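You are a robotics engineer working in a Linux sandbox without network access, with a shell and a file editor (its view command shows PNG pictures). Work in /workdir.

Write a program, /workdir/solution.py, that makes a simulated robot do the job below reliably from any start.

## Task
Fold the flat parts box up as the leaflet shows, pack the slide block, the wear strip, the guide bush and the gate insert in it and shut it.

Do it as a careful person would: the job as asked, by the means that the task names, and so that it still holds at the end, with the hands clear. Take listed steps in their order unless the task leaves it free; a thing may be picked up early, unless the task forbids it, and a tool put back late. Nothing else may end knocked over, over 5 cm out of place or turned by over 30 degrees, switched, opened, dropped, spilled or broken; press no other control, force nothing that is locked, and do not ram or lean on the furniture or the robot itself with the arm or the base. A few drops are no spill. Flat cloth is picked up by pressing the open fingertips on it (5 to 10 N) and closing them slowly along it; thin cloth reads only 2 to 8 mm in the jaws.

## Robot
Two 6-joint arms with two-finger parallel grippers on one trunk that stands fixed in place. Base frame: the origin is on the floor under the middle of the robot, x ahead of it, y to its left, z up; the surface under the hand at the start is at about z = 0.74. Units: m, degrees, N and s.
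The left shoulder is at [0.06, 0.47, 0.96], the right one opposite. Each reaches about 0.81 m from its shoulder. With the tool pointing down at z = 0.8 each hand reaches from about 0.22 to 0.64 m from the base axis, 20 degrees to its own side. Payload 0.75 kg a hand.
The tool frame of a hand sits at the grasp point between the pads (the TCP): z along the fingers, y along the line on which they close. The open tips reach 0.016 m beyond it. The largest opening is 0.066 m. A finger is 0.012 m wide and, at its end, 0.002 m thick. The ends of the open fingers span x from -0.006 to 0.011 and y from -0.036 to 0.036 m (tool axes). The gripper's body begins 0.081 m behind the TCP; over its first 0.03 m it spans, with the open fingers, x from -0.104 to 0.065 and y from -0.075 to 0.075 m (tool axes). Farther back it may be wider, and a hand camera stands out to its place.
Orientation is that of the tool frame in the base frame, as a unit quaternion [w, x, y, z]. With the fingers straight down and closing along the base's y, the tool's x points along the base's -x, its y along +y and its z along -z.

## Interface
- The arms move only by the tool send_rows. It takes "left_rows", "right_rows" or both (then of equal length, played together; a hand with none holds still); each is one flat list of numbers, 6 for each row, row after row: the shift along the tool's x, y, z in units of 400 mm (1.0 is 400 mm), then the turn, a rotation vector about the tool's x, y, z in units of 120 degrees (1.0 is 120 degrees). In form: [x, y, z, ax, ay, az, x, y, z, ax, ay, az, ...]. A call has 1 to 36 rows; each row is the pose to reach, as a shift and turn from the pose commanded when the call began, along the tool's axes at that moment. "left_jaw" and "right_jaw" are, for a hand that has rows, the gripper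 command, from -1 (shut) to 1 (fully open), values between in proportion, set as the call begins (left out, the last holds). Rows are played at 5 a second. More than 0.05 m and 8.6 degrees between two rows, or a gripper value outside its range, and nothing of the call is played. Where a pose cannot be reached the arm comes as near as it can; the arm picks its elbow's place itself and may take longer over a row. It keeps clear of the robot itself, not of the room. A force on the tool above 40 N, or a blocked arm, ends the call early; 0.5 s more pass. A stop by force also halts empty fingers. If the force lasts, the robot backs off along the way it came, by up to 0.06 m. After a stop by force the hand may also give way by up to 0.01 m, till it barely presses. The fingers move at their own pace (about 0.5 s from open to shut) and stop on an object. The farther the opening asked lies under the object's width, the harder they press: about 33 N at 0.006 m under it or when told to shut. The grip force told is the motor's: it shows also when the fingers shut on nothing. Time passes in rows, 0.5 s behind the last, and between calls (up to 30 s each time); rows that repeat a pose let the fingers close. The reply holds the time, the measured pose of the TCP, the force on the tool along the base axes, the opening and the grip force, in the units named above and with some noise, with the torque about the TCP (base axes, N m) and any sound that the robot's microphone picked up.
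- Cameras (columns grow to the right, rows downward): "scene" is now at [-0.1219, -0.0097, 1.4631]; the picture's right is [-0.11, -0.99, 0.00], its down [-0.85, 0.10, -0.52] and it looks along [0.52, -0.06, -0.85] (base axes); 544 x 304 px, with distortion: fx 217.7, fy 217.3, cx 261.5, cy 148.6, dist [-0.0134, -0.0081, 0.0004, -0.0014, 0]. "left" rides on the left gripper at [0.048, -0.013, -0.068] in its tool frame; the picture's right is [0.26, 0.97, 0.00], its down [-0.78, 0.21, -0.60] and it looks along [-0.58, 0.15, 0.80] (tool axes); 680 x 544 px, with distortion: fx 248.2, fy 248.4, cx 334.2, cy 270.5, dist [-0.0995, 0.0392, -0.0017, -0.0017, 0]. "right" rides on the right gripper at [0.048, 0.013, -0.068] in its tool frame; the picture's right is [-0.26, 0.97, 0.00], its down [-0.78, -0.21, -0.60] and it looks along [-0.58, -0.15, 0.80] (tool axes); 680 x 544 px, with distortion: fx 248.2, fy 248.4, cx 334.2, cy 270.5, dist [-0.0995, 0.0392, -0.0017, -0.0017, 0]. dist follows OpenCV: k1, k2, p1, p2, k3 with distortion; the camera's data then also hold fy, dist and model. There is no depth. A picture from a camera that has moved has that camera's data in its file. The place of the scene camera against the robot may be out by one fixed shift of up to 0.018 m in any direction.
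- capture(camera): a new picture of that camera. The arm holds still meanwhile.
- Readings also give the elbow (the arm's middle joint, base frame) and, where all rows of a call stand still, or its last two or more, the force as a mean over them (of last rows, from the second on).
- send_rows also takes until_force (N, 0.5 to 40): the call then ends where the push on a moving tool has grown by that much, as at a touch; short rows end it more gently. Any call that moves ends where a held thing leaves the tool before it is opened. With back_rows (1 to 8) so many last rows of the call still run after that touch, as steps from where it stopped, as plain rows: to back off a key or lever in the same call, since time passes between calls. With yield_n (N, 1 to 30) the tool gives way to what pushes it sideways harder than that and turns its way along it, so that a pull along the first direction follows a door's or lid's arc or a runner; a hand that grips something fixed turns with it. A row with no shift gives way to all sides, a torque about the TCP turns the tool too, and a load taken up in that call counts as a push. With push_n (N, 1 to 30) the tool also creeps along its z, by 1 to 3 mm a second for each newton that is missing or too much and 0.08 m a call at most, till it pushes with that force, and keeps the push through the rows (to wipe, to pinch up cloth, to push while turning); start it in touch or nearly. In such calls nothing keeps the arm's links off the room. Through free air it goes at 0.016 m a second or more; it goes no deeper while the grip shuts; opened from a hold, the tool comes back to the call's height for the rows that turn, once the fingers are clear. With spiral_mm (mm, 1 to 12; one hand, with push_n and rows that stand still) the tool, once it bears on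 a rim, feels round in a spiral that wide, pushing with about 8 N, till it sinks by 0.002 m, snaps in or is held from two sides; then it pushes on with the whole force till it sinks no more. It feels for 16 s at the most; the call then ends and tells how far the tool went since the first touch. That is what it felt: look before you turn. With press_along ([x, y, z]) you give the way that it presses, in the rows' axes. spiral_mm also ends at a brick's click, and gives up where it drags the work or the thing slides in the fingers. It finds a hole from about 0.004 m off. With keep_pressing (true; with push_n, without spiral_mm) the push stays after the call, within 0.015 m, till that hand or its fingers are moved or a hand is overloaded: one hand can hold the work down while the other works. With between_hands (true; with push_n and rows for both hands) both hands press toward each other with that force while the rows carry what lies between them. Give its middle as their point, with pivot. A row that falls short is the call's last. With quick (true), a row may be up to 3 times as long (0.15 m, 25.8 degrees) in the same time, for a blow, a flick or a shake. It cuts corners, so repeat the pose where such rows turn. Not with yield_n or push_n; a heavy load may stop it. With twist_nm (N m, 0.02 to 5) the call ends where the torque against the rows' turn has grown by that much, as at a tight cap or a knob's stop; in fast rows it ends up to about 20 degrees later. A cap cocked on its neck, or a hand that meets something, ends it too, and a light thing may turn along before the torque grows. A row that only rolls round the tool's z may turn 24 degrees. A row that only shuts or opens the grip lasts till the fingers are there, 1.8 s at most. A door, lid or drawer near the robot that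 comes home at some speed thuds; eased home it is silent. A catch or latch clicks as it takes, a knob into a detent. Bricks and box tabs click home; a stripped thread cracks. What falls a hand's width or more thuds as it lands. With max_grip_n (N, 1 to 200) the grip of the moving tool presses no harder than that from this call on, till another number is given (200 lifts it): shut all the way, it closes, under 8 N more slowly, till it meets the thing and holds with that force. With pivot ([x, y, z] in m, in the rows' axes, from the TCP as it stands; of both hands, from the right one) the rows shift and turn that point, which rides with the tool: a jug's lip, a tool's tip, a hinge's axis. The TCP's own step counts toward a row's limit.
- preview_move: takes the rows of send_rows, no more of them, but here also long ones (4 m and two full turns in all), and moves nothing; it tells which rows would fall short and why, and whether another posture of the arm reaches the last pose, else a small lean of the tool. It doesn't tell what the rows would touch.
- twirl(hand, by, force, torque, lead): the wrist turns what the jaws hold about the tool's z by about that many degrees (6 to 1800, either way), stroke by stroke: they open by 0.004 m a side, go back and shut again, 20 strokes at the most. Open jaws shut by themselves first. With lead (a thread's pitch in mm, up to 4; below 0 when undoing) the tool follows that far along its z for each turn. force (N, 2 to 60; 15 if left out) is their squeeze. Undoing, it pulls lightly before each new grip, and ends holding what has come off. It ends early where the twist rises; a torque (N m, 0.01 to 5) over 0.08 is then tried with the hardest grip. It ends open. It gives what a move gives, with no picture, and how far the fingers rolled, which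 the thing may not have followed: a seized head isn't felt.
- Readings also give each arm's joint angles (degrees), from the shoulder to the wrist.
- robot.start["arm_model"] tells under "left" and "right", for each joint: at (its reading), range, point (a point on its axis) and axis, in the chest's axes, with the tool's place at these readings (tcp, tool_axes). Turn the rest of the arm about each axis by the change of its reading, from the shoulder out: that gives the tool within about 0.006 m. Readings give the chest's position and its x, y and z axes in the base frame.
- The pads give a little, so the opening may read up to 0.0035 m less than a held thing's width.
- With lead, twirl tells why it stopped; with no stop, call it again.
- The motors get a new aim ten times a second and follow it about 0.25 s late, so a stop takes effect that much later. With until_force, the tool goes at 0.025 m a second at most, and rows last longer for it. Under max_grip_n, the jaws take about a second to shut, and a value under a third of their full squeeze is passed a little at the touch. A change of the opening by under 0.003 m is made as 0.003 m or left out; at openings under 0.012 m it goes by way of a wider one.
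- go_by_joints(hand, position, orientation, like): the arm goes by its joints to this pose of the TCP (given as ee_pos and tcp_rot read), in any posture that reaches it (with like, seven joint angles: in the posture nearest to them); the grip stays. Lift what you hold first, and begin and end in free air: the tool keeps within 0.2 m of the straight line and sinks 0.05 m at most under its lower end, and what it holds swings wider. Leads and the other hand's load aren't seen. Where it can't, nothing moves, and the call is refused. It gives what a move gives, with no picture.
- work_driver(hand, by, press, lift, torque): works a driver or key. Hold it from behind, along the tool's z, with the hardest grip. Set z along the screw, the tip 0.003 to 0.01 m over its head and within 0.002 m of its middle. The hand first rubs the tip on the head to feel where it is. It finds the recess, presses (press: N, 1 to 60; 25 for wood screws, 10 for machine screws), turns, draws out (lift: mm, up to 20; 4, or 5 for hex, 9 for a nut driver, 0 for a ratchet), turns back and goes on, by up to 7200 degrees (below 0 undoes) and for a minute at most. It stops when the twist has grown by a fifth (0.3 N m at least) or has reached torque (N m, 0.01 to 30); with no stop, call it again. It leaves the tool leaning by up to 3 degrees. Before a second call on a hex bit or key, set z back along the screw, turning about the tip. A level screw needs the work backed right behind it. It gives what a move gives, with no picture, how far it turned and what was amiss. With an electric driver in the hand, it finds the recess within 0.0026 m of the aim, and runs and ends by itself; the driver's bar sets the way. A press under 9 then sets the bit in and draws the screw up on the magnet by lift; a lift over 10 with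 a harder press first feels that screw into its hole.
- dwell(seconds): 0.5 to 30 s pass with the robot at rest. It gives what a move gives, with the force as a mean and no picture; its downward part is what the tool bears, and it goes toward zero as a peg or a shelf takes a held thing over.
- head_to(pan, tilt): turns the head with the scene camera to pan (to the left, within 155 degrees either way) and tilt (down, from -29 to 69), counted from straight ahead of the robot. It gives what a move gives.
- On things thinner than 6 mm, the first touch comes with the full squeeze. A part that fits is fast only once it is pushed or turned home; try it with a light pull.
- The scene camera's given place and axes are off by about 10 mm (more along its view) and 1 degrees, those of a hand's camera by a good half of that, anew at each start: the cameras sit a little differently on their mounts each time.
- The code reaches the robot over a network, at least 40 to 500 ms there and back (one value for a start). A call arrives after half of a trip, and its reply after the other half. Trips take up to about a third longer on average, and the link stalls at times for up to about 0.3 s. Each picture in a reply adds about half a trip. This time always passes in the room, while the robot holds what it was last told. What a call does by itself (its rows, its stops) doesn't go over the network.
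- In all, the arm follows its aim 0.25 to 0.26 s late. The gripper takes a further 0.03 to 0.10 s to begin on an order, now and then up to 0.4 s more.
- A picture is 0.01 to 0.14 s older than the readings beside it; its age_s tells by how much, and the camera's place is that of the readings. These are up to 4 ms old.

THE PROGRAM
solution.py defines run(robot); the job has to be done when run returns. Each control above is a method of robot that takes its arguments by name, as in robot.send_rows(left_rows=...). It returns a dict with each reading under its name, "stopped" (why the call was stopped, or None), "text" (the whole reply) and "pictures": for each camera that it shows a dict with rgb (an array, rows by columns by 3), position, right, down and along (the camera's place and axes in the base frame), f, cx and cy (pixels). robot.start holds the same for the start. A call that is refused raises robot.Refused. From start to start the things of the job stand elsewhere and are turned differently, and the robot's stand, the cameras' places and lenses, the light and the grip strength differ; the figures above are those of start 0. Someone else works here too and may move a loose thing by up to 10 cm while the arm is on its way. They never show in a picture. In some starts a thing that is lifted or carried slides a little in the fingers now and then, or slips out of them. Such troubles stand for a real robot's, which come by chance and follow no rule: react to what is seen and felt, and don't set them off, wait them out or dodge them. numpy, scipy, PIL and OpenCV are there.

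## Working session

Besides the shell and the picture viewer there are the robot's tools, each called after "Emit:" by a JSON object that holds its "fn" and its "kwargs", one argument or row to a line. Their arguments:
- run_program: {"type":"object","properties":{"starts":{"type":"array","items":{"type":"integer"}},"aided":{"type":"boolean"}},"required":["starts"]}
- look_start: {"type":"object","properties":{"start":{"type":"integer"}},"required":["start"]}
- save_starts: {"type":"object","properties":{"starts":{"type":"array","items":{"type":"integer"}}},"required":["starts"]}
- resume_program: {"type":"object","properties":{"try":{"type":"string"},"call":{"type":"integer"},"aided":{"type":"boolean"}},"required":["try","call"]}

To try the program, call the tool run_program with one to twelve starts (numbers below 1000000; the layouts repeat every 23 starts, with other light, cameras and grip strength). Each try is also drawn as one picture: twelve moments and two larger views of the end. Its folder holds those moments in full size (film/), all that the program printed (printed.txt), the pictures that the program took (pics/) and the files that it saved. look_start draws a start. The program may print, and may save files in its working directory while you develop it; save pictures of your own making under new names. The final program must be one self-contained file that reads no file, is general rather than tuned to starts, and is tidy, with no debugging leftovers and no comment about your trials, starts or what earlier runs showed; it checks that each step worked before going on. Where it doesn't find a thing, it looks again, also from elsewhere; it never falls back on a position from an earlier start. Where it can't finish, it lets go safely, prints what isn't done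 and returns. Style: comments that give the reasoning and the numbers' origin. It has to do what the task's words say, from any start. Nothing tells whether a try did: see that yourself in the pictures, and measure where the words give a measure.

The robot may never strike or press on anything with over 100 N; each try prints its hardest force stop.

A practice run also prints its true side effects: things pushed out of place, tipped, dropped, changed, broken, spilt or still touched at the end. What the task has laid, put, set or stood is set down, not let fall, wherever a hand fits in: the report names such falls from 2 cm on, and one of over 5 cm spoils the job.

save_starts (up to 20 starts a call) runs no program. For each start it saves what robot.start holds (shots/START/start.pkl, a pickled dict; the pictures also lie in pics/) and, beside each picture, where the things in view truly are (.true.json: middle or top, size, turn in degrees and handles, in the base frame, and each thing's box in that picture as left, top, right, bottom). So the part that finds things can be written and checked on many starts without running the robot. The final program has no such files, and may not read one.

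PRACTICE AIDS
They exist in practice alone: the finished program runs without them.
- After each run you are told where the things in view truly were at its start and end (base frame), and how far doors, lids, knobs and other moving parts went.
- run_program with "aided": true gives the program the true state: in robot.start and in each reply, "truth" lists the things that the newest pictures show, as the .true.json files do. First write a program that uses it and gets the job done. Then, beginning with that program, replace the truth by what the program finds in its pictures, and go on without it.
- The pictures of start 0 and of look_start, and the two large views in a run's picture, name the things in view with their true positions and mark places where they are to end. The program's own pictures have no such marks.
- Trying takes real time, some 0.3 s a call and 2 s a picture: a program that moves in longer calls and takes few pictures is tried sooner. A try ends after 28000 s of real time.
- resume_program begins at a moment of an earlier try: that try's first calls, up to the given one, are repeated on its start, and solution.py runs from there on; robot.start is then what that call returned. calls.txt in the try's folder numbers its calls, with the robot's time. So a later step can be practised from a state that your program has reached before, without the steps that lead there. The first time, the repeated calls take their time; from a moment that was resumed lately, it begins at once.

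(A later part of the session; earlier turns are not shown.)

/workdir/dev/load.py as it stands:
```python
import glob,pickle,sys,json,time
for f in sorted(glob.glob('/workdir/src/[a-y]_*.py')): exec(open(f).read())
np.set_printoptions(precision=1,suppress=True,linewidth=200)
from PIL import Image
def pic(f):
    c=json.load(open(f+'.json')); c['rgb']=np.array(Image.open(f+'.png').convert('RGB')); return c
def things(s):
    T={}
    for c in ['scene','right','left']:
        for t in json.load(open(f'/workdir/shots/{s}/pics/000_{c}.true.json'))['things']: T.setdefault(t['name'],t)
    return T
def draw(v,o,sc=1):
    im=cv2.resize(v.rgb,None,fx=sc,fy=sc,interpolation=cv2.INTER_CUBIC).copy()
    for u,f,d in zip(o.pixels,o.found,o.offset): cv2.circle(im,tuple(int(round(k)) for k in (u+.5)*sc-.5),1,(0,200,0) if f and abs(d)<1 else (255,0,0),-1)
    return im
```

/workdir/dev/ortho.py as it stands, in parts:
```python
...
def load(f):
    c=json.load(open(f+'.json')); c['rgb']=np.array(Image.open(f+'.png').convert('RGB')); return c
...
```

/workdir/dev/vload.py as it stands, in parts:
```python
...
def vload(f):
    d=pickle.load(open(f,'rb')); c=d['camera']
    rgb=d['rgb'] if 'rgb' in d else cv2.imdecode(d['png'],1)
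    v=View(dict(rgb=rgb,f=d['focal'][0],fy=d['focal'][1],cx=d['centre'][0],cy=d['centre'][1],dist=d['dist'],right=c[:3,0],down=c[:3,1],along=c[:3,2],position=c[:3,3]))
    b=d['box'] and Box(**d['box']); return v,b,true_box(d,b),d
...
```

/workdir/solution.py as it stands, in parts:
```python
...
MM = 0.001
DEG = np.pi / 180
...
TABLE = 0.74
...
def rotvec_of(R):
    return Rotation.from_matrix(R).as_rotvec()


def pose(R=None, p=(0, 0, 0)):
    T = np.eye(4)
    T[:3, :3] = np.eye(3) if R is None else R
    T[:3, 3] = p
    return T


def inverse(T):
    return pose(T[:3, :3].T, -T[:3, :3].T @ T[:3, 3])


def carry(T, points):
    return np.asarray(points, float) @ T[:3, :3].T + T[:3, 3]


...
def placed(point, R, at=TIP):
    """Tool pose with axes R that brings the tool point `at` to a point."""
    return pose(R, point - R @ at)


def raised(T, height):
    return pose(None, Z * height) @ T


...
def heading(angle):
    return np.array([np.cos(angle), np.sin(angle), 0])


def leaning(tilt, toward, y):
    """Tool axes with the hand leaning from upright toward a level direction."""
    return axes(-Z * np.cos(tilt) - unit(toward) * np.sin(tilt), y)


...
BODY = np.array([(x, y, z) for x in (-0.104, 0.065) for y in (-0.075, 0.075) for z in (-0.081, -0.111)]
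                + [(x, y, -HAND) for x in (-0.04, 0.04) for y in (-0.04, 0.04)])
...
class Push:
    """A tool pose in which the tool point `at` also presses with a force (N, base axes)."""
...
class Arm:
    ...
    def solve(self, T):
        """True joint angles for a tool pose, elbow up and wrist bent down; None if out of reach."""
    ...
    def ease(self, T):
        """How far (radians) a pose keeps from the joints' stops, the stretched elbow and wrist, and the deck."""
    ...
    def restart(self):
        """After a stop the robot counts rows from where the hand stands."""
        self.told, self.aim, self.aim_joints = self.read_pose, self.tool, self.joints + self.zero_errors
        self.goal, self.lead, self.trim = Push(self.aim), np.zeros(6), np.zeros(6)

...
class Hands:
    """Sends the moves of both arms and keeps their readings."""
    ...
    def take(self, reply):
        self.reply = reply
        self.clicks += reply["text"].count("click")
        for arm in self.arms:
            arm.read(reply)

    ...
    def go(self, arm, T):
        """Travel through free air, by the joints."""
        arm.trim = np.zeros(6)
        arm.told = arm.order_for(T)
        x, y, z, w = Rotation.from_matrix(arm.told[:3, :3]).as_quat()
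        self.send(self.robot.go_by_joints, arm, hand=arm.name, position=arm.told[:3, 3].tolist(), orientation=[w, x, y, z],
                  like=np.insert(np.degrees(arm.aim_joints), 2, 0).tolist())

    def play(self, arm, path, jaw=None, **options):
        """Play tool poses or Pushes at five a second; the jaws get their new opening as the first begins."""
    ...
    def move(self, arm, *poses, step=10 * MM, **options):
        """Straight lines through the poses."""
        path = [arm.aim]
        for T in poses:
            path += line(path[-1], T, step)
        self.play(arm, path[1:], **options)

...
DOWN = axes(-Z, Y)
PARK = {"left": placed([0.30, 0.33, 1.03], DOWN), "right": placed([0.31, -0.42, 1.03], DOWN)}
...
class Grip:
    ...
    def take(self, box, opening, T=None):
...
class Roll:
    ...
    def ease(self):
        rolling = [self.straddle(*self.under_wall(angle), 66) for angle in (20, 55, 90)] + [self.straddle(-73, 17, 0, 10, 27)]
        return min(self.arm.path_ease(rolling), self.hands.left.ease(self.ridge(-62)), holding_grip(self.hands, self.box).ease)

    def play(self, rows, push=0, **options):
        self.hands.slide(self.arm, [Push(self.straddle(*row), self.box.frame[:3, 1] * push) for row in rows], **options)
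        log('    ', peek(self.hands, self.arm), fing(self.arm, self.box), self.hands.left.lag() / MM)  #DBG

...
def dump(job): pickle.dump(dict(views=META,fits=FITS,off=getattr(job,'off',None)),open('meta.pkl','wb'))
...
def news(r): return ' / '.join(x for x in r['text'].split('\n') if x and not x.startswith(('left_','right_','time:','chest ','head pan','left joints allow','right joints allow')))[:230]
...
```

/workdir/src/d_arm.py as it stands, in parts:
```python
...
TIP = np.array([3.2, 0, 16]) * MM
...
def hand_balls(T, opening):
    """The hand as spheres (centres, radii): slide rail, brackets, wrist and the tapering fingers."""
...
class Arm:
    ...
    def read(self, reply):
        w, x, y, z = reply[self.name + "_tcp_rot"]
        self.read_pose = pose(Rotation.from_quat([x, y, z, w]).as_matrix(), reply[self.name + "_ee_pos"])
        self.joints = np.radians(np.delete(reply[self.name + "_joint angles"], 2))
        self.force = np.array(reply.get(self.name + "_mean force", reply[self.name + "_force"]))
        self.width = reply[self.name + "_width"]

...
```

```bash
cd /workdir && cp solution.py dev/solution_076.py && cp -r src dev/src_076 && cat dev/x.sh && cat > dev/e.py <<'EOF'
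def run(robot):
    H=Hands(robot); L,R=H.left,H.right
    def st(w): print(w,'L',L.read_pose[:3,3]/MM,L.force,'told',L.told[:3,3]/MM,'| R',R.read_pose[:3,3]/MM,R.force,'told',R.told[:3,3]/MM,'|',news(H.reply))
    def raw(arm,d):
        try: H.take(robot.send_rows(**{arm.name+'_rows':[x for k in d for x in (*(arm.told[:3,:3].T@np.array(k)*MM/0.4),0,0,0)]}))
        except robot.Refused as e: print('refused',e)
    pl=placed([0.24,0.33,TABLE],DOWN); pr=placed([0.30,-0.48,TABLE],DOWN)
    H.go(L,raised(pl,.08)); H.go(R,raised(pr,.08))
    H.move(L,raised(pl,.004),jaw=0); H.play(L,[Push(pl,-Z*f) for f in (5,10,18,18)]); st('left presses')
    H.move(R,raised(pr,.004),jaw=0); st('right down')
    raw(R,[(0,0,-5*k) for k in range(1,12)]); st('right stopped'); print(H.reply['text'][:1500])
    raw(L,[(0,0,0)]*2); st('left zero row')
    raw(L,[(0,0,10),(0,0,20),(0,0,30),(0,0,30)]); st('left up 30')
    R.restart(); L.restart(); H.go(L,raised(pl,.08)); H.go(R,raised(pr,.08))
    H.move(L,raised(pl,.004),jaw=0); H.play(L,[Push(pl,-Z*f) for f in (5,10,18,18)]); st('left presses')
    H.go(R,placed([0.27,-0.2,TABLE+.03],DOWN)); st('right near deck')
    raw(R,[(-20*k,0,0) for k in range(1,7)]); st('right into deck'); print(H.reply['text'][:1500])
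    raw(R,[(0,0,0)]*2); st('right zero row')
    raw(R,[(25*k,0,0) for k in range(1,5)]+[(100,0,0)]); st('right back 100')
    raw(L,[(0,0,10),(0,0,20),(0,0,30),(0,0,30)]); st('left up 30')
    R.restart(); L.restart(); H.go(L,PARK['left']); H.go(R,placed([0.4,-0.2,TABLE+.12],DOWN))
    # the deck as the robot sees it
    rng=np.random.default_rng(0); out=[]
    for arm in (R,L):
        H.go(arm,placed([0.4,0.15*arm.side,TABLE+.12],DOWN))
        for k in range(110):
            for _ in range(200):
                Rm=leaning(rng.uniform(0,45)*DEG,heading(rng.uniform(0,6.28)),heading(rng.uniform(0,6.28)))
                p=np.array([0.36,rng.uniform(-0.35,-0.05) if arm is R else rng.uniform(-.15,.15),TABLE+rng.choice([0.003,0.02,0.05,0.09])])
                T=placed(p,Rm); T[0,3]+=0.20-carry(T,BODY)[:,0].min()
                if arm.ease(T)>10*DEG and abs(arm.solve(T)[3])<70*DEG and abs(arm.solve(T)[5])<140*DEG: break
            path=[raised(T,.1)]+[pose(None,-X*5*MM*i)@T for i in range(24)]
            steps=[inverse(arm.told)@q for q in path]
            try: r=robot.preview_move(**{arm.name+'_rows':[float(r) for T_ in steps for r in (*T_[:3,3]/0.4,*rotvec_of(T_[:3,:3])/(120*DEG))]}); t=r['text']
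            except robot.Refused as e: t='REFUSED '+str(e)
            out.append((arm.name,T,t))
        H.go(arm,PARK[arm.name])
    pickle.dump(out,open('deck.pkl','wb')); print(out[0][2][:600])
EOF
dev/x.sh
```

```text
#!/bin/bash
# x.sh [checkpoints...] : sources + debug helpers + dev/e.py
cd /workdir; for f in src/[a-y]_*.py dev/dbg.py dev/e.py; do cat $f; echo; echo; done > solution.py
for c in "$@"; do echo "CK['$c']='$(base64 -w0 $c)'" >> solution.py; python3 -c "import pickle,zlib;print('$c','resume call',pickle.loads(zlib.decompress(open('$c','rb').read()))['n'])"; done
python3 -m py_compile solution.py && rm -rf __pycache__; python3 -m pyflakes solution.py 2>/dev/null | grep -i undefined
```

Emit:
{"fn": "run_program", "kwargs": {
  "starts": [0],
  "aided": true
}}

```text
start 0: the program crashed; ended at 21 s after 12 calls; force stops 1, the hardest at 48 N; side effects: none; picture: runs/077_start0/film.png
truly, at the start (base frame, m): flat parts box middle [0.352, -0.146, 0.741], turned -98.0 degrees; slide block middle [0.473, 0.059, 0.761], turned 160.0 degrees; flat parts box inside top [0.354, -0.146, 0.743], turned -98.0 degrees; wear strip middle [0.417, 0.172, 0.76], turned 160.0 degrees; guide bush middle [0.387, 0.091, 0.761], turned 160.0 degrees; gate insert middle [0.503, 0.14, 0.76], turned 160.0 degrees; flat parts box right side middle [0.336, -0.261, 0.741], turned to 0.0 degrees (shut 90.0, open 0.0); flat parts box back wall middle [0.448, -0.159, 0.741], turned to -0.0 degrees (shut 90.0, open 0.0); flat parts box right back ear middle [0.431, -0.274, 0.741], turned to 0.0 degrees (shut 90.0, open 0.0); flat parts box front wall middle [0.257, -0.132, 0.741], turned to -0.0 degrees (shut 90.0, open 0.0); flat parts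 box right front ear middle [0.239, -0.247, 0.741], turned to -0.0 degrees (shut 90.0, open 0.0); grey kit board middle [0.449, 0.123, 0.746], turned 160.0 degrees; flat parts box wall top middle [0.23, -0.128, 0.741], turned to -0.0 degrees (shut 90.0, open 0.0); flat parts box left side middle [0.369, -0.031, 0.741], turned to 0.0 degrees (shut 90.0, open 0.0); flat parts box lid middle [0.538, -0.172, 0.741], turned to 0.0 degrees (shut 90.0, open 0.0); flat parts box right lid wing middle [0.526, -0.277, 0.741], turned to 0.0 degrees (shut 90.0, open 0.0)
truly, at the end (base frame, m): flat parts box middle [0.352, -0.146, 0.741], turned -98.0 degrees; slide block middle [0.473, 0.059, 0.761], turned 160.0 degrees; flat parts box inside top [0.354, -0.146, 0.743], turned -98.0 degrees; wear strip middle [0.417, 0.172, 0.76], turned 160.0 degrees; guide bush middle [0.387, 0.091, 0.761], turned 160.0 degrees; gate insert middle [0.503, 0.14, 0.76], turned 160.0 degrees; flat parts box right side middle [0.336, -0.261, 0.741], turned to 0.0 degrees (shut 90.0, open 0.0); flat parts box right back ear middle [0.431, -0.274, 0.741], turned to 0.0 degrees (shut 90.0, open 0.0); flat parts box right front ear middle [0.239, -0.247, 0.741], turned to -0.0 degrees (shut 90.0, open 0.0); grey kit board middle [0.449, 0.123, 0.746], turned 160.0 degrees; flat parts box right lid wing middle [0.526, -0.277, 0.741], turned to 0.0 degrees (shut 90.0, open 0.0); blue t-shirt middle [0.543, -0.671, 0.786], its own corners (two of the hem, then the upper outer ends) [[0.586, -0.573, 0.742], [0.567, -0.605, 0.741], [0.503, -0.574, 0.771], [0.517, -0.575, 0.744]], the middle of its top edge [0.522, -0.73, 0.819], 12% lying open; flat parts box left front ear middle [0.272, -0.017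, 0.741], turned to -0.0 degrees (shut 90.0, open 0.0); flat parts box back wall middle [0.448, -0.159, 0.741], turned to -0.0 degrees (shut 90.0, open 0.0); flat parts box front wall middle [0.257, -0.132, 0.741], turned to -0.0 degrees (shut 90.0, open 0.0); flat parts box wall top middle [0.23, -0.128, 0.741], turned to -0.0 degrees (shut 90.0, open 0.0)
truly, parts that move: flat parts box right side turns from 90 (shut) to 0 (open) degrees: 0 at the start, 0 to 0 on the way, 0 at the end; flat parts box back wall turns from 90 (shut) to 0 (open) degrees: -0 at the start, -0 to -0 on the way, -0 at the end; flat parts box right back ear turns from 90 (shut) to 0 (open) degrees: 0 at the start, 0 to 0 on the way, 0 at the end; flat parts box front wall turns from 90 (shut) to 0 (open) degrees: -0 at the start, -0 to -0 on the way, -0 at the end; flat parts box right front ear turns from 90 (shut) to 0 (open) degrees: -0 at the start, -0 to -0 on the way, -0 at the end; flat parts box wall top turns from 90 (shut) to 0 (open) degrees: -0 at the start, -0 to -0 on the way, -0 at the end; flat parts box left side turns from 90 (shut) to 0 (open) degrees: 0 at the start, 0 to 0 on the way, 0 at the end; flat parts box lid turns from 90 (shut) to 0 (open) degrees: 0 at the start, 0 to 0 on the way, 0 at the end
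 760. ] [ 2.2 -0.3  5.2] told [ 302.3 -480.4  759.1] | 
right stopped L [239.4 332.5 753.5] [-2.4  1.3  1.2] told [238.8 333.6 752.3] | R [ 302.2 -481.9  755.7] [-6.3  0.3 19.9] told [ 302.3 -480.4  759.1] | stops so far: 1, the hardest at 48 N / stopped in row 4 (right hand): the force on the tool passed its limit at 48 N (the readings are from after the stop); the commanded pose is now the measured one
time: 11.8
left_ee_pos: [0.2394, 0.3325, 0.7535]
left_tcp_rot: [-0.005, -0.001, 1.0, 0.003]
left_force: [-2.4, 1.3, 1.2]
left_torque: [-0.19, -0.24, -0.01]
left_width: 0.0
left_grasp_force: 22.7
left_joint angles: [37.4, 14.0, 0.0, 146.9, 0.4, 19.9, 37.1]
left_elbow: [0.1641, 0.3909, 1.2368]
right_ee_pos: [0.3022, -0.4819, 0.7557]
right_tcp_rot: [0.0, 0.004, 1.0, -0.001]
right_force: [-6.3, 0.3, 19.9]
right_torque: [0.01, -0.16, -0.06]
right_width: 0.001
right_grasp_force: 3.6
right_joint angles: [-2.7, 14.7, 0.0, 144.0, -0.3, 21.3, -2.0]
right_elbow: [0.193, -0.4759, 1.2351]
right joints allow a turn about the tool's z of: [180.0, -170.0]
chest position: [-0.0002, 0.0004, 0.96]
chest axes: [[1.0, 0.0, 0.0003], [0.0, 1.0, -0.0003], [-0.0003, 0.0003, 1.0]]
head pan, tilt: [-6.5, 58.5]
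stops so far: 1, the hardest at 48 N
stopped in row 4 (right hand): the force on the tool passed its limit at 48 N (the readings are from after the stop); the commanded pose is now the measured one
left zero row L [239.4 332.5 753.6] [-2.2  1.9  0.1] told [238.8 333.6 752.3] | R [ 302.2 -481.8  755.9] [-2.2 -0.3  5.3] told [ 302.3 -480.4  759.1] | stops so far: 1, the hardest at 48 N
left up 30 L [236.9 334.3 780.1] [-0.5  0.4 -8.3] told [238.8 333.6 752.3] | R [ 302.2 -481.8  755.9] [-3.1 -1.   4.3] told [ 302.3 -480.4  759.1] | stops so far: 1, the hardest at 48 N
Traceback (most recent call last):
  File "solution.py", line 2292, in run
    H.move(L,raised(pl,.004),jaw=0); H.play(L,[Push(pl,-Z*f) for f in (5,10,18,18)]); st('left presses')
                                     ~~~~~~^^^^^^^^^^^^^^^^^^^^^^^^^^^^^^^^^^^^^^^^^
  File "solution.py", line 619, in play
    self.send(self.robot.send_rows, arm, **options)
    ~~~~~~~~~^^^^^^^^^^^^^^^^^^^^^^^^^^^^^^^^^^^^^^
  File "solution.py", line 592, in send
    raise Mishap(trouble)
<run_path>.Mishap: out of reach
```

```bash
cd /workdir && head -3 runs/077_start0/printed.txt; cat runs/077_start0/log.txt
```

```text
left presses L [240.1 332.  753.5] [ 0.9 -0.6  5.9] told [238.8 333.6 752.3] | R [ 304.3 -479.6  837.6] [ 6.9  0.2 -1.9] told [ 306.8 -480.6  841.8] | 
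right down L [239.8 332.1 753.3] [ 0.5 -0.6  4.4] told [238.8 333.6 752.3] | R [ 302.4 -480.6  760. ] [ 2.2 -0.3  5.2] told [ 302.3 -480.4  759.1] | 
right stopped L [239.4 332.5 753.5] [-2.4  1.3  1.2] told [238.8 333.6 752.3] | R [ 302.2 -481.9  755.7] [-6.3  0.3 19.9] told [ 302.3 -480.4  759.1] | stops so far: 1, the hardest at 48 N / stopped in row 4 (right hand): the force on the tool passed its limit at 48 N (the readings are from after the stop); the commanded pose is now the measured one
   STOP left hand out of reach, approached as far as the arm can: row 3 (row 3: the arm would meet the robot's body; short by 0.003 m and 1.0 degrees) / stops so far: 1, the hardest at 48 N
```

```bash
cd /workdir && sed -i 's/pl=placed(\[0.24,0.33,TABLE\],DOWN)/pl=placed([0.37,-0.03,TABLE+CARD],DOWN)/; s/H.go(R,placed(\[0.27,-0.2,TABLE+.03\],DOWN))/H.go(R,placed([0.27,-0.3,TABLE+.03],DOWN))/; s/; print(H.reply\[.text.\]\[:1500\])//g' dev/e.py && dev/x.sh
```

```text
(no output)
```

Emit:
{"fn": "run_program", "kwargs": {
  "starts": [0],
  "aided": true
}}

```text
start 0: the program ran to its end; ended at 96 s after 243 calls; force stops 1, the hardest at 47 N; side effects: none; picture: runs/078_start0/film.png
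truly, at the start (base frame, m): flat parts box middle [0.352, -0.146, 0.741], turned -98.0 degrees; slide block middle [0.473, 0.059, 0.761], turned 160.0 degrees; flat parts box inside top [0.354, -0.146, 0.743], turned -98.0 degrees; wear strip middle [0.417, 0.172, 0.76], turned 160.0 degrees; guide bush middle [0.387, 0.091, 0.761], turned 160.0 degrees; gate insert middle [0.503, 0.14, 0.76], turned 160.0 degrees; flat parts box right side middle [0.336, -0.261, 0.741], turned to 0.0 degrees (shut 90.0, open 0.0); flat parts box back wall middle [0.448, -0.159, 0.741], turned to -0.0 degrees (shut 90.0, open 0.0); flat parts box right back ear middle [0.431, -0.274, 0.741], turned to 0.0 degrees (shut 90.0, open 0.0); flat parts box front wall middle [0.257, -0.132, 0.741], turned to -0.0 degrees (shut 90.0, open 0.0); flat parts box right front ear middle [0.239, -0.247, 0.741], turned to -0.0 degrees (shut 90.0, open 0.0); grey kit board middle [0.449, 0.123, 0.746], turned 160.0 degrees; flat parts box wall top middle [0.23, -0.128, 0.741], turned to -0.0 degrees (shut 90.0, open 0.0); flat parts box left side middle [0.369, -0.031, 0.741], turned to 0.0 degrees (shut 90.0, open 0.0); flat parts box lid middle [0.538, -0.172, 0.741], turned to 0.0 degrees (shut 90.0, open 0.0); flat parts box right lid wing middle [0.526, -0.277, 0.741], turned to 0.0 degrees (shut 90.0, open 0.0)
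truly, at the end (base frame, m): flat parts box middle [0.349, -0.138, 0.742], turned -98.0 degrees; slide block middle [0.473, 0.059, 0.761], turned 160.0 degrees; flat parts box inside top [0.351, -0.138, 0.743], turned -98.0 degrees; wear strip middle [0.417, 0.172, 0.76], turned 160.0 degrees; guide bush middle [0.387, 0.091, 0.761], turned 160.0 degrees; gate insert middle [0.503, 0.14, 0.76], turned 160.0 degrees; flat parts box right side middle [0.333, -0.253, 0.742], turned to -0.0 degrees (shut 90.0, open 0.0); flat parts box right back ear middle [0.428, -0.266, 0.742], turned to 0.0 degrees (shut 90.0, open 0.0); flat parts box right front ear middle [0.237, -0.24, 0.742], turned to 0.0 degrees (shut 90.0, open 0.0); grey kit board middle [0.449, 0.123, 0.746], turned 160.0 degrees; flat parts box right lid wing middle [0.523, -0.269, 0.742], turned to -0.0 degrees (shut 90.0, open 0.0); flat parts box back wall middle [0.444, -0.151, 0.742], turned to -0.0 degrees (shut 90.0, open 0.0); flat parts box front wall middle [0.254, -0.125, 0.742], turned to 0.0 degrees (shut 90.0, open 0.0); blue t-shirt middle [0.543, -0.671, 0.786], its own corners (two of the hem, then the upper outer ends) [[0.586, -0.573, 0.742], [0.567, -0.605, 0.741], [0.503, -0.574, 0.771], [0.517, -0.575, 0.744]], the middle of its top edge [0.522, -0.73, 0.819], 12% lying open; flat parts box wall top middle [0.226, -0.121, 0.742], turned to -0.0 degrees (shut 90.0, open 0.0); flat parts box inner wall middle [0.199, -0.117, 0.742], turned to -0.0 degrees (shut 90.0, open 0.0)
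truly, parts that move: flat parts box right side turns from 90 (shut) to 0 (open) degrees: 0 at the start, 0 to 0 on the way, -0 at the end; flat parts box back wall turns from 90 (shut) to 0 (open) degrees: -0 at the start, -0 to -0 on the way, -0 at the end; flat parts box right back ear turns from 90 (shut) to 0 (open) degrees: 0 at the start, 0 to 0 on the way, 0 at the end; flat parts box front wall turns from 90 (shut) to 0 (open) degrees: -0 at the start, -0 to -0 on the way, 0 at the end; flat parts box right front ear turns from 90 (shut) to 0 (open) degrees: -0 at the start, -0 to -0 on the way, 0 at the end; flat parts box wall top turns from 90 (shut) to 0 (open) degrees: -0 at the start, -0 to -0 on the way, -0 at the end; flat parts box left side turns from 90 (shut) to 0 (open) degrees: 0 at the start, -0.1 to 0 on the way, -0 at the end; flat parts box lid turns from 90 (shut) to 0 (open) degrees: 0 at the start, 0 to 0 on the way, 0 at the end
 741.2] | R [ 303.9 -479.8  838.1] [ 6.5  0.5 -3.3] told [ 306.8 -480.6  841.8] | 
right down L [371.1 -30.8 759.1] [ 0.8 -1.4 21. ] told [368.6 -22.6 741.2] | R [ 302.3 -480.7  759.6] [3.7 0.2 4.9] told [ 302.3 -480.4  759.1] | 
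right stopped L [371.7 -32.1 762.1] [-9.8 14.4  1.4] told [368.6 -22.6 741.2] | R [ 301.9 -480.2  756.2] [0.8 0.9 6.1] told [ 302.3 -480.4  759.1] | stops so far: 1, the hardest at 47 N / stopped in row 4 (right hand): the force on the tool passed its limit at 47 N (the readings are from after the stop); the commanded pose is now the measured one
left zero row L [371.8 -32.3 762.3] [-8.8 14.5  1.8] told [368.6 -22.6 741.2] | R [ 301.9 -480.2  756.2] [-1.7  1.1  5.4] told [ 302.3 -480.4  759.1] | stops so far: 1, the hardest at 47 N
left up 30 L [368.9 -27.2 773.8] [  5.2 -10.   -6.6] told [368.6 -22.6 741.2] | R [ 301.9 -480.2  756.2] [-1.6  0.5  5.9] told [ 302.3 -480.4  759.1] | stops so far: 1, the hardest at 47 N
left presses L [373.1 -29.1 759.3] [  6.2 -11.5  19.8] told [370.1 -21.7 741.2] | R [ 304.9 -480.1  838. ] [ 0.8  0.1 -6.4] told [ 310.2 -480.2  844.3] | stops so far: 1, the hardest at 47 N
right near deck L [373.1 -29.1 759.3] [  6.6 -11.4  20. ] told [370.1 -21.7 741.2] | R [ 272.9 -300.7  785.1] [-4.4 -4.   3.9] told [ 277.4 -296.4  787.4] | stops so far: 1, the hardest at 47 N
right into deck L [373.1 -29.1 759.3] [ 4.5 -8.4 21.1] told [370.1 -21.7 741.2] | R [ 205.  -297.4  784. ] [ 4.5  4.5 -4.7] told [ 277.4 -296.4  787.4] | right hand out of reach, approached as far as the arm can: row 4 (row 4: the arm would meet the robot's body; short by 0.007 m and 0.0 degrees) / stops so far: 1, the hardest at 47 N
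right zero row L [373.1 -29.1 759.3] [ 4.7 -8.5 20.4] told [370.1 -21.7 741.2] | R [ 205.  -297.4  784. ] [ 4.3  4.4 -3.8] told [ 277.4 -296.4  787.4] | stops so far: 1, the hardest at 47 N
right back 100 L [373.1 -29.1 759.2] [ 4.1 -7.5 20.1] told [370.1 -21.7 741.2] | R [ 300.3 -298.3  784.4] [-6.  -3.8  1.9] told [ 277.4 -296.4  787.4] | stops so far: 1, the hardest at 47 N
left up 30 L [366.6 -18.7 759.4] [ 5.  -7.3 -0.9] told [370.1 -21.7 741.2] | R [ 300.3 -298.3  784.5] [-5.1 -3.4  1.4] told [ 277.4 -296.4  787.4] | stops so far: 1, the hardest at 47 N
right hand would fall short: row 23, 24, 25 (row 23: the arm would meet the robot's body; short by 0.003 m and 0.0 degrees; no clear posture reaches the last pose from here; it does with the tool turned by [-11.0, 10.0, -1.0] degrees about the base axes)
```

```bash
cd /workdir && cat > /tmp/a.py <<'EOF'
exec(open('/workdir/dev/vload.py').read())
import re
D=pickle.load(open('runs/078_start0/deck.pkl','rb'))
rows=[]
for name,T,t in D:
    m=re.search(r'\(row (\d+): ([^;]*); short by ([\d.]+) m and ([\d.]+)',t)
    if not m or 'body' not in m[2] or int(m[1])<3: print('skip',t[:140]); continue
    i=int(m[1])-2; L=pose(None,-X*(5*MM*i-min(float(m[3]),.005)))@T
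    rows.append((name,L))
    
pickle.dump(rows,open('dev/deck_rows.pkl','wb'))
print(len(rows))
for name,L in rows[:45]:
    P=carry(L,BODY); k=P[:,0].argmin()
    print(name[0],'minx %.0f at z %.0f'%(P[k,0]/MM,(P[k,2]-TABLE)/MM),BODY[k]/MM,'tip',(carry(L,TIP)-[0,0,TABLE])/MM,'toolx',np.round(L[:3,0],2),'z',np.round(L[:3,2],2))
x=np.array([carry(L,BODY)[:,0].min() for _,L in rows])/MM; print(np.percentile(x,[0,10,50,90,100]))
EOF
python3 /tmp/a.py | cut -c1-170
```

```text
skip every row is in reach
skip every row is in reach
skip every row is in reach
skip every row is in reach
skip every row is in reach
skip every row is in reach
skip every row is in reach
skip every row is in reach
skip right hand would fall short: row 1, 2, 3, 4, 5, 6, 7, 8, 9, 10, 11, 12, 13, 14, 15, 16, 17, 18, 19, 20, 21, 22, 23, 24, 25 (row 1: joint 6 a
skip every row is in reach
skip every row is in reach
skip every row is in reach
skip right hand would fall short: row 1, 2, 3, 4, 5, 6, 7, 8, 9, 10, 11, 12, 13, 14, 15, 16, 17, 18, 19, 20, 21, 22, 23, 24, 25 (row 1: joint 6 a
skip every row is in reach
skip every row is in reach
skip every row is in reach
skip every row is in reach
skip right hand would fall short: row 1, 2, 3, 4, 5, 6, 7, 8, 9, 10, 11, 12, 13, 14, 15, 16, 17, 18, 19, 20, 21, 22, 23, 24, 25 (row 1: joint 6 a
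skip every row is in reach
skip every row is in reach
skip every row is in reach
skip every row is in reach
skip every row is in reach
skip every row is in reach
skip every row is in reach
skip left hand would fall short: row 1, 2, 3, 4, 5, 6, 7, 8, 9, 10, 11, 12, 13, 14, 15, 16, 17, 18, 19, 20, 21, 22, 23, 24, 25 (row 1: joint 6 at
skip left hand would fall short: row 1, 2, 3, 4, 5, 6, 7, 8, 9, 10, 11, 12, 13, 14, 15, 16, 17, 18, 19, 20, 21, 22, 23, 24, 25 (row 1: joint 6 at
skip every row is in reach
skip left hand would fall short: row 1, 2, 3, 4, 5, 6, 7, 8, 9, 10, 11, 12, 13, 14, 15, 16, 17, 18, 19, 20, 21, 22, 23, 24, 25 (row 1: joint 6 at
skip every row is in reach
skip every row is in reach
skip left hand would fall short: row 1, 2, 3, 4, 5, 6, 7, 8, 9, 10, 11, 12, 13, 14, 15, 16, 17, 18, 19, 20, 21, 22, 23, 24, 25 (row 1: joint 6 at
skip every row is in reach
skip every row is in reach
skip left hand would fall short: row 1, 2, 3, 4, 5, 6, 7, 8, 9, 10, 11, 12, 13, 14, 15, 16, 17, 18, 19, 20, 21, 22, 23, 24, 25 (row 1: joint 6 at
skip every row is in reach
skip left hand would fall short: row 1 (row 1: the arm is stretched; short by 0.013 m and 8.0 degrees; another posture of the arm reaches the las
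skip left hand would fall short: row 1, 2, 3, 4, 5, 6, 7, 8, 9, 10, 11, 12, 13, 14, 15, 16, 17, 18, 19, 20, 21, 22, 23, 24, 25 (row 1: joint 6 at
skip every row is in reach
skip left hand would fall short: row 1, 2, 3, 4, 5, 6, 7, 8, 9, 10, 11, 12, 13, 14, 15, 16, 17, 18, 19, 20, 21, 22, 23, 24, 25 (row 1: joint 6 at
skip every row is in reach
skip left hand would fall short: row 1, 2, 3, 4, 5, 6, 7, 8, 9, 10, 11, 12, 13, 14, 15, 16, 17, 18, 19, 20, 21, 22, 23, 24, 25 (row 1: joint 6 at
skip left hand would fall short: row 1, 2, 3, 4, 5, 6, 7, 8, 9, 10, 11, 12, 13, 14, 15, 16, 17, 18, 19, 20, 21, 22, 23, 24, 25 (row 1: joint 6 at
skip every row is in reach
skip every row is in reach
skip every row is in reach
skip every row is in reach
skip every row is in reach
172
r minx 98 at z 127 [  65.   75. -111.] tip [234.8 -50.8  50. ] toolx [-0.6 -0.7 -0.5] z [ 0.4  0.3 -0.9]
r minx 115 at z 154 [-104.   75. -111.] tip [ 208.2 -256.9   20. ] toolx [ 0.2 -1.  -0.1] z [ 0.   0.1 -1. ]
r minx 110 at z 155 [-104.  -75.  -81.] tip [ 190.7 -242.7   50. ] toolx [0.4 0.9 0.1] z [-0.3  0.2 -0.9]
r minx 95 at z 158 [  65.   75. -111.] tip [ 211.8 -232.5   50. ] toolx [-0.8 -0.5 -0.2] z [ 0.2  0.1 -1. ]
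r minx 135 at z 79 [-104.   75.  -81.] tip [ 251.  -324.8   20. ] toolx [ 0.6 -0.6  0.5] z [-0.1 -0.6 -0.8]
r minx 120 at z 165 [ 65.  75. -81.] tip [ 194.3 -111.1   50. ] toolx [-0.3 -0.9  0.2] z [-0.1 -0.2 -1. ]
r minx 145 at z 128 [  65.  -75. -111.] tip [ 231.7 -322.8    3. ] toolx [-0.9  0.3 -0. ] z [ 0. -0. -1.]
r minx 140 at z 199 [ 65.  75. -81.] tip [ 179.5 -222.4   90. ] toolx [-0.  -1.  -0.1] z [-0.3  0.1 -0.9]
r minx 179 at z 167 [ 65.  75. -81.] tip [ 182.2 -122.7   50. ] toolx [-0.2 -1.  -0.1] z [-0.7  0.2 -0.7]
r minx 145 at z 177 [ 65. -75. -81.] tip [ 183.4 -131.3   50. ] toolx [-0.6  0.7  0.5] z [-0.5  0.2 -0.8]
r minx 173 at z 137 [ 65. -75. -81.] tip [171.8 -90.9   3. ] toolx [-0.1  1.   0.2] z [-0.7  0.1 -0.8]
r minx 120 at z 153 [  40.   -40.  -199.7] tip [ 282.7 -109.4    3. ] toolx [-0.8  0.1 -0.6] z [ 0.6 -0.1 -0.8]
r minx 115 at z 148 [-104.   75.  -81.] tip [198.1 -71.3  50. ] toolx [ 0.1 -1.  -0. ] z [-0.  0. -1.]
r minx 155 at z 104 [ 65. -75. -81.] tip [ 245.9 -246.7    3. ] toolx [-0.4  0.9  0.1] z [-0.  0. -1.]
r minx 98 at z 171 [ 65. -75. -81.] tip [ 185.3 -263.5   90. ] toolx [-0.6  0.6 -0.5] z [-0.1 -0.6 -0.8]
r minx 105 at z 183 [-104.   75.  -81.] tip [ 195.7 -263.5   50. ] toolx [ 0.3 -0.8 -0.4] z [-0.1  0.4 -0.9]
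r minx 120 at z 212 [ 65. -75. -81.] tip [ 180.  -103.2   90. ] toolx [-0.3  0.9  0.2] z [-0.3  0.2 -0.9]
r minx 165 at z 153 [ 65.  75. -81.] tip [ 181.2 -326.4   20. ] toolx [-0.6 -0.6  0.5] z [-0.6 -0.  -0.8]
r minx 155 at z 131 [ 65.  75. -81.] tip [ 177.  -221.1    3. ] toolx [-0.6 -0.6  0.6] z [-0.6 -0.2 -0.8]
r minx 150 at z 178 [-104.   75.  -81.] tip [ 178.  -246.7   20. ] toolx [ 0.1 -0.9 -0.5] z [-0.5  0.4 -0.8]
r minx 135 at z 84 [ 65. -75. -81.] tip [ 230.7 -149.     3. ] toolx [-0.7  0.6 -0.4] z [-0.  -0.6 -0.8]
r minx 124 at z 80 [-104.   75.  -81.] tip [ 198.5 -193.    20. ] toolx [ 0.1 -0.9  0.4] z [-0.1 -0.4 -0.9]
r minx 115 at z 147 [  65.  -75. -111.] tip [ 212.2 -231.5   20. ] toolx [-0.5  0.8  0. ] z [ 0.   0.1 -1. ]
r minx 98 at z 194 [ 65. -75. -81.] tip [183.2 -89.3  90. ] toolx [-0.4  0.9 -0. ] z [-0.1 -0.  -1. ]
r minx 123 at z 185 [  40.   -40.  -199.7] tip [ 271.1 -147.9   20. ] toolx [-0.8  0.5 -0.4] z [ 0.5 -0.  -0.9]
r minx 155 at z 175 [ -40.    40.  -199.7] tip [ 301.9 -113.1   20. ] toolx [ 0.  -1.   0.2] z [ 0.5 -0.1 -0.8]
r minx 95 at z 210 [  65.  -75. -111.] tip [ 185.7 -107.6   90. ] toolx [-0.9  0.3 -0.1] z [ 0.1  0.  -1. ]
r minx 114 at z 142 [-104.   75.  -81.] tip [ 221.4 -153.5   20. ] toolx [ 0.6 -0.8 -0.4] z [-0.1  0.3 -0.9]
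r minx 90 at z 190 [ 65.  75. -81.] tip [ 184.5 -252.3   90. ] toolx [-0.7 -0.7 -0. ] z [-0.  0. -1.]
r minx 125 at z 134 [ 65. -75. -81.] tip [ 191.9 -241.3   50. ] toolx [-1.   0.1  0.1] z [-0.1  0.2 -1. ]
r minx 130 at z 141 [ 65.  75. -81.] tip [ 191.1 -349.9   20. ] toolx [-0.5 -0.8  0.4] z [-0.3 -0.3 -0.9]
r minx 145 at z 126 [ 65. -75. -81.] tip [ 204.8 -138.9   20. ] toolx [-0.6  0.5  0.5] z [-0.3  0.4 -0.8]
r minx 134 at z 175 [ 65.  75. -81.] tip [184.1 -56.1  90. ] toolx [-0.4 -0.8 -0.4] z [-0.4  0.6 -0.7]
r minx 133 at z 142 [ 65.  75. -81.] tip [ 188.7 -327.9   20. ] toolx [-0.6 -0.7  0.4] z [-0.4 -0.2 -0.9]
r minx 129 at z 97 [-104.   75. -111.] tip [ 280.5 -313.2   20. ] toolx [ 0.5 -0.8  0.3] z [ 0.3 -0.1 -0.9]
r minx 90 at z 178 [-104.   75. -111.] tip [ 203.9 -102.2   50. ] toolx [ 0.4 -0.9 -0. ] z [ 0.  0. -1.]
r minx 120 at z 150 [-104.  -75.  -81.] tip [ 181.1 -244.8   90. ] toolx [0.  0.9 0.4] z [-0.2  0.4 -0.9]
r minx 159 at z 87 [ 65.  75. -81.] tip [ 250.7 -173.5    3. ] toolx [-0.4 -0.9 -0.3] z [-0.   0.3 -0.9]
r minx 109 at z 221 [  65.   75. -111.] tip [ 185.8 -292.8   90. ] toolx [-1.  -0.2 -0. ] z [ 0.   0.1 -1. ]
r minx 129 at z 104 [  65.  -75. -111.] tip [ 250.6 -147.6    3. ] toolx [-0.8  0.4 -0.5] z [ 0.2 -0.5 -0.8]
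r minx 135 at z 129 [ 65. -75. -81.] tip [ 192.1 -196.3   20. ] toolx [-0.9  0.3  0.3] z [-0.2  0.1 -1. ]
r minx 94 at z 114 [-104.   75. -111.] tip [ 232. -309.    3.] toolx [ 0.9 -0.3  0.1] z [ 0.1  0.1 -1. ]
r minx 145 at z 152 [ 65.  75. -81.] tip [ 182.  -278.3   20. ] toolx [-0.8 -0.5  0.2] z [-0.4  0.3 -0.8]
r minx 140 at z 129 [  65.  -75. -111.] tip [226.3 -57.3   3. ] toolx [-0.9  0.4 -0. ] z [ 0.  0. -1.]
r minx 100 at z 169 [  65.   75. -111.] tip [ 207.1 -280.3   50. ] toolx [-0.6 -0.8 -0. ] z [ 0.1 -0.  -1. ]
[ 89.   98.1 125.  158.9 180. ]
```

```bash
cd /workdir && cat > /tmp/a.py <<'EOF'
exec(open('/workdir/dev/vload.py').read())
from scipy.optimize import least_squares as ls
rows=pickle.load(open('dev/deck_rows.pkl','rb')); Ts=np.array([L for _,L in rows]); Ts[:,:3,3]=(Ts[:,:3,3]-[0,0,TABLE])/MM
def gaps(p,K):
    B=p[1:].reshape(K,4); pts=np.vstack([B[:,:3],B[:,:3]*[1,-1,1]]); r=np.r_[B[:,3],B[:,3]]
    P=np.einsum('nij,kj->nki',Ts[:,:3,:3],pts)+Ts[:,None,:3,3]
    dx=P[...,0]-150; dz=P[...,2]-p[0]
    return np.where(dz>0,np.hypot(dx.clip(0),dz),dx)-r
best={}
rng=np.random.default_rng(0)
for K in (2,3,4,5):
  for t in range(25):
    p=np.r_[rng.uniform(80,250),np.c_[rng.normal(0,30,K),rng.uniform(0,40,K),np.linspace(0,-200,K)+rng.normal(0,15,K),rng.uniform(20,50,K)].ravel()]
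    r=ls(lambda p:gaps(p,K).min(1),p,loss='soft_l1',f_scale=2)
    if K not in best or r.cost<best[K].cost: best[K]=r
  r=best[K]; print(K,'rms %.1f'%np.sqrt(np.mean(r.fun**2)),'max %.0f %.0f'%(r.fun.min(),r.fun.max()),'top',r.x[0]); print(r.x[1:].reshape(K,4),np.bincount(gaps(r.x,K).argmin(1)%K))
EOF
python3 /tmp/a.py
```

```text
2 rms 9.0 max -21 60 top 85.6214968444534
[[   2.8    2.3  -10.6   46.1]
 [  -2.1   33.5 -100.2   70.1]] [86 86]
3 rms 5.5 max -16 24 top 91.34997988024533
[[   2.1    2.3  -18.    48.2]
 [  12.1   63.1  -91.6   41.7]
 [ -88.8    7.2 -116.9   50.2]] [92 61 19]
4 rms 4.9 max -12 23 top 83.80613555688797
[[   4.3   -0.    11.4   34.4]
 [  -0.1    2.9  -48.7   58.5]
 [   9.6   64.   -89.2   43.4]
 [ -91.9   11.  -112.7   48.4]] [52 52 54 14]
5 rms 3.6 max -10 15 top 81.59420778330663
[[   4.3    0.    11.1   35.2]
 [   8.3   13.7  -36.2   43.2]
 [  36.    25.4  -85.3   42.8]
 [   0.2   68.2  -89.6   43.5]
 [ -89.7    8.  -113.2   51.2]] [57 35 25 42 13]
```

```bash
cd /workdir && cat > /tmp/a.py <<'EOF'
exec(open('/workdir/dev/vload.py').read())
from scipy.optimize import least_squares as ls
rows=pickle.load(open('dev/deck_rows.pkl','rb'))
for op in (0,30,66):
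    HB=[hand_balls(L,op*MM) for _,L in rows]; P=(np.array([c for c,r in HB])-[0,0,TABLE])/MM; r=HB[0][1]/MM
    def gaps(p):
        dx=P[...,0]-150; dz=P[...,2]-p[0]
        return np.where(dz>0,np.hypot(dx.clip(0),dz),dx)-r-p[1]
    s=ls(lambda p:gaps(p).min(1),[90,25],loss='soft_l1',f_scale=2); print(op,s.x,'rms %.1f'%np.sqrt(np.mean(s.fun**2)),np.percentile(s.fun,[0,5,25,75,95,100]))
    k=gaps(s.x).argmin(1)
    for j in np.unique(k): print('   ',j,carry(inverse(rows[0][1]),HB[0][0][j])/MM,r[j],(k==j).sum(),'%.1f +- %.1f'%(s.fun[k==j].mean(),s.fun[k==j].std()))
EOF
python3 /tmp/a.py
```

```text
0 [80.2 29.7] rms 6.1 [-17.8 -12.   -3.6   3.5   8.3  12.9]
    0 [  -0.  -50. -100.] 26.0 19 3.2 +- 5.8
    4 [   0.   50. -100.] 26.0 12 3.3 +- 6.7
    6 [ -78.    0. -110.] 30.0 16 -0.3 +- 6.7
    7 [ 45.   0. -88.] 25.0 30 -7.2 +- 6.4
    11 [ 3.  4. 10.] 4.0 24 1.5 +- 2.6
    12 [ 2.  8. -5.] 8.0 3 -0.4 +- 1.4
    13 [  0.  13. -25.] 13.0 15 -0.2 +- 3.5
    14 [  0.  18. -50.] 18.0 6 -4.1 +- 4.2
    16 [ 3. -4. 10.] 4.0 27 0.6 +- 3.6
    18 [  0. -13. -25.] 13.0 11 1.5 +- 3.0
    19 [  0. -18. -50.] 18.0 9 -2.3 +- 4.8
30 [83.2 23.3] rms 8.2 [-17.8 -14.7  -5.9   5.7  12.9  17.5]
    0 [  -0.  -50. -100.] 26.0 17 8.6 +- 4.8
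    4 [   0.   50. -100.] 26.0 10 8.9 +- 6.0
    6 [ -78.    0. -110.] 30.0 16 4.0 +- 7.3
    7 [ 45.   0. -88.] 25.0 28 -3.2 +- 5.5
    11 [ 3. 19. 10.] 4.0 25 1.5 +- 5.5
    12 [ 2. 23. -5.] 8.0 3 -3.4 +- 3.3
    13 [  0.  28. -25.] 13.0 15 -5.9 +- 6.0
    14 [  0.  33. -50.] 18.0 9 -7.7 +- 9.5
    16 [  3. -19.  10.] 4.0 27 -1.5 +- 6.2
    17 [  2. -23.  -5.] 8.0 1 -6.3 +- 0.0
    18 [  0. -28. -25.] 13.0 10 0.7 +- 7.3
    19 [  0. -33. -50.] 18.0 10 -7.2 +- 9.4
    20 [  0. -35. -70.] 20.0 1 -7.7 +- 0.0
66 [80.7 20.8] rms 12.5 [-31.8 -25.  -12.9   7.1  13.8  16.4]
    0 [  -0.  -50. -100.] 26.0 10 8.6 +- 4.2
    4 [   0.   50. -100.] 26.0 5 6.7 +- 1.5
    6 [ -78.    0. -110.] 30.0 13 8.3 +- 7.0
    7 [ 45.   0. -88.] 25.0 25 0.0 +- 5.5
    11 [ 3. 37. 10.] 4.0 26 -0.3 +- 9.6
    12 [ 2. 41. -5.] 8.0 4 -7.0 +- 7.9
    13 [  0.  46. -25.] 13.0 15 -15.5 +- 9.7
    14 [  0.  51. -50.] 18.0 10 -14.3 +- 13.1
    15 [  0.  53. -70.] 20.0 3 12.6 +- 2.0
    16 [  3. -37.  10.] 4.0 28 -3.7 +- 10.3
    17 [  2. -41.  -5.] 8.0 3 -19.8 +- 1.7
    18 [ -0. -46. -25.] 13.0 11 -4.2 +- 12.2
    19 [  0. -51. -50.] 18.0 13 -10.7 +- 14.3
    20 [  0. -53. -70.] 20.0 6 10.0 +- 3.7
```

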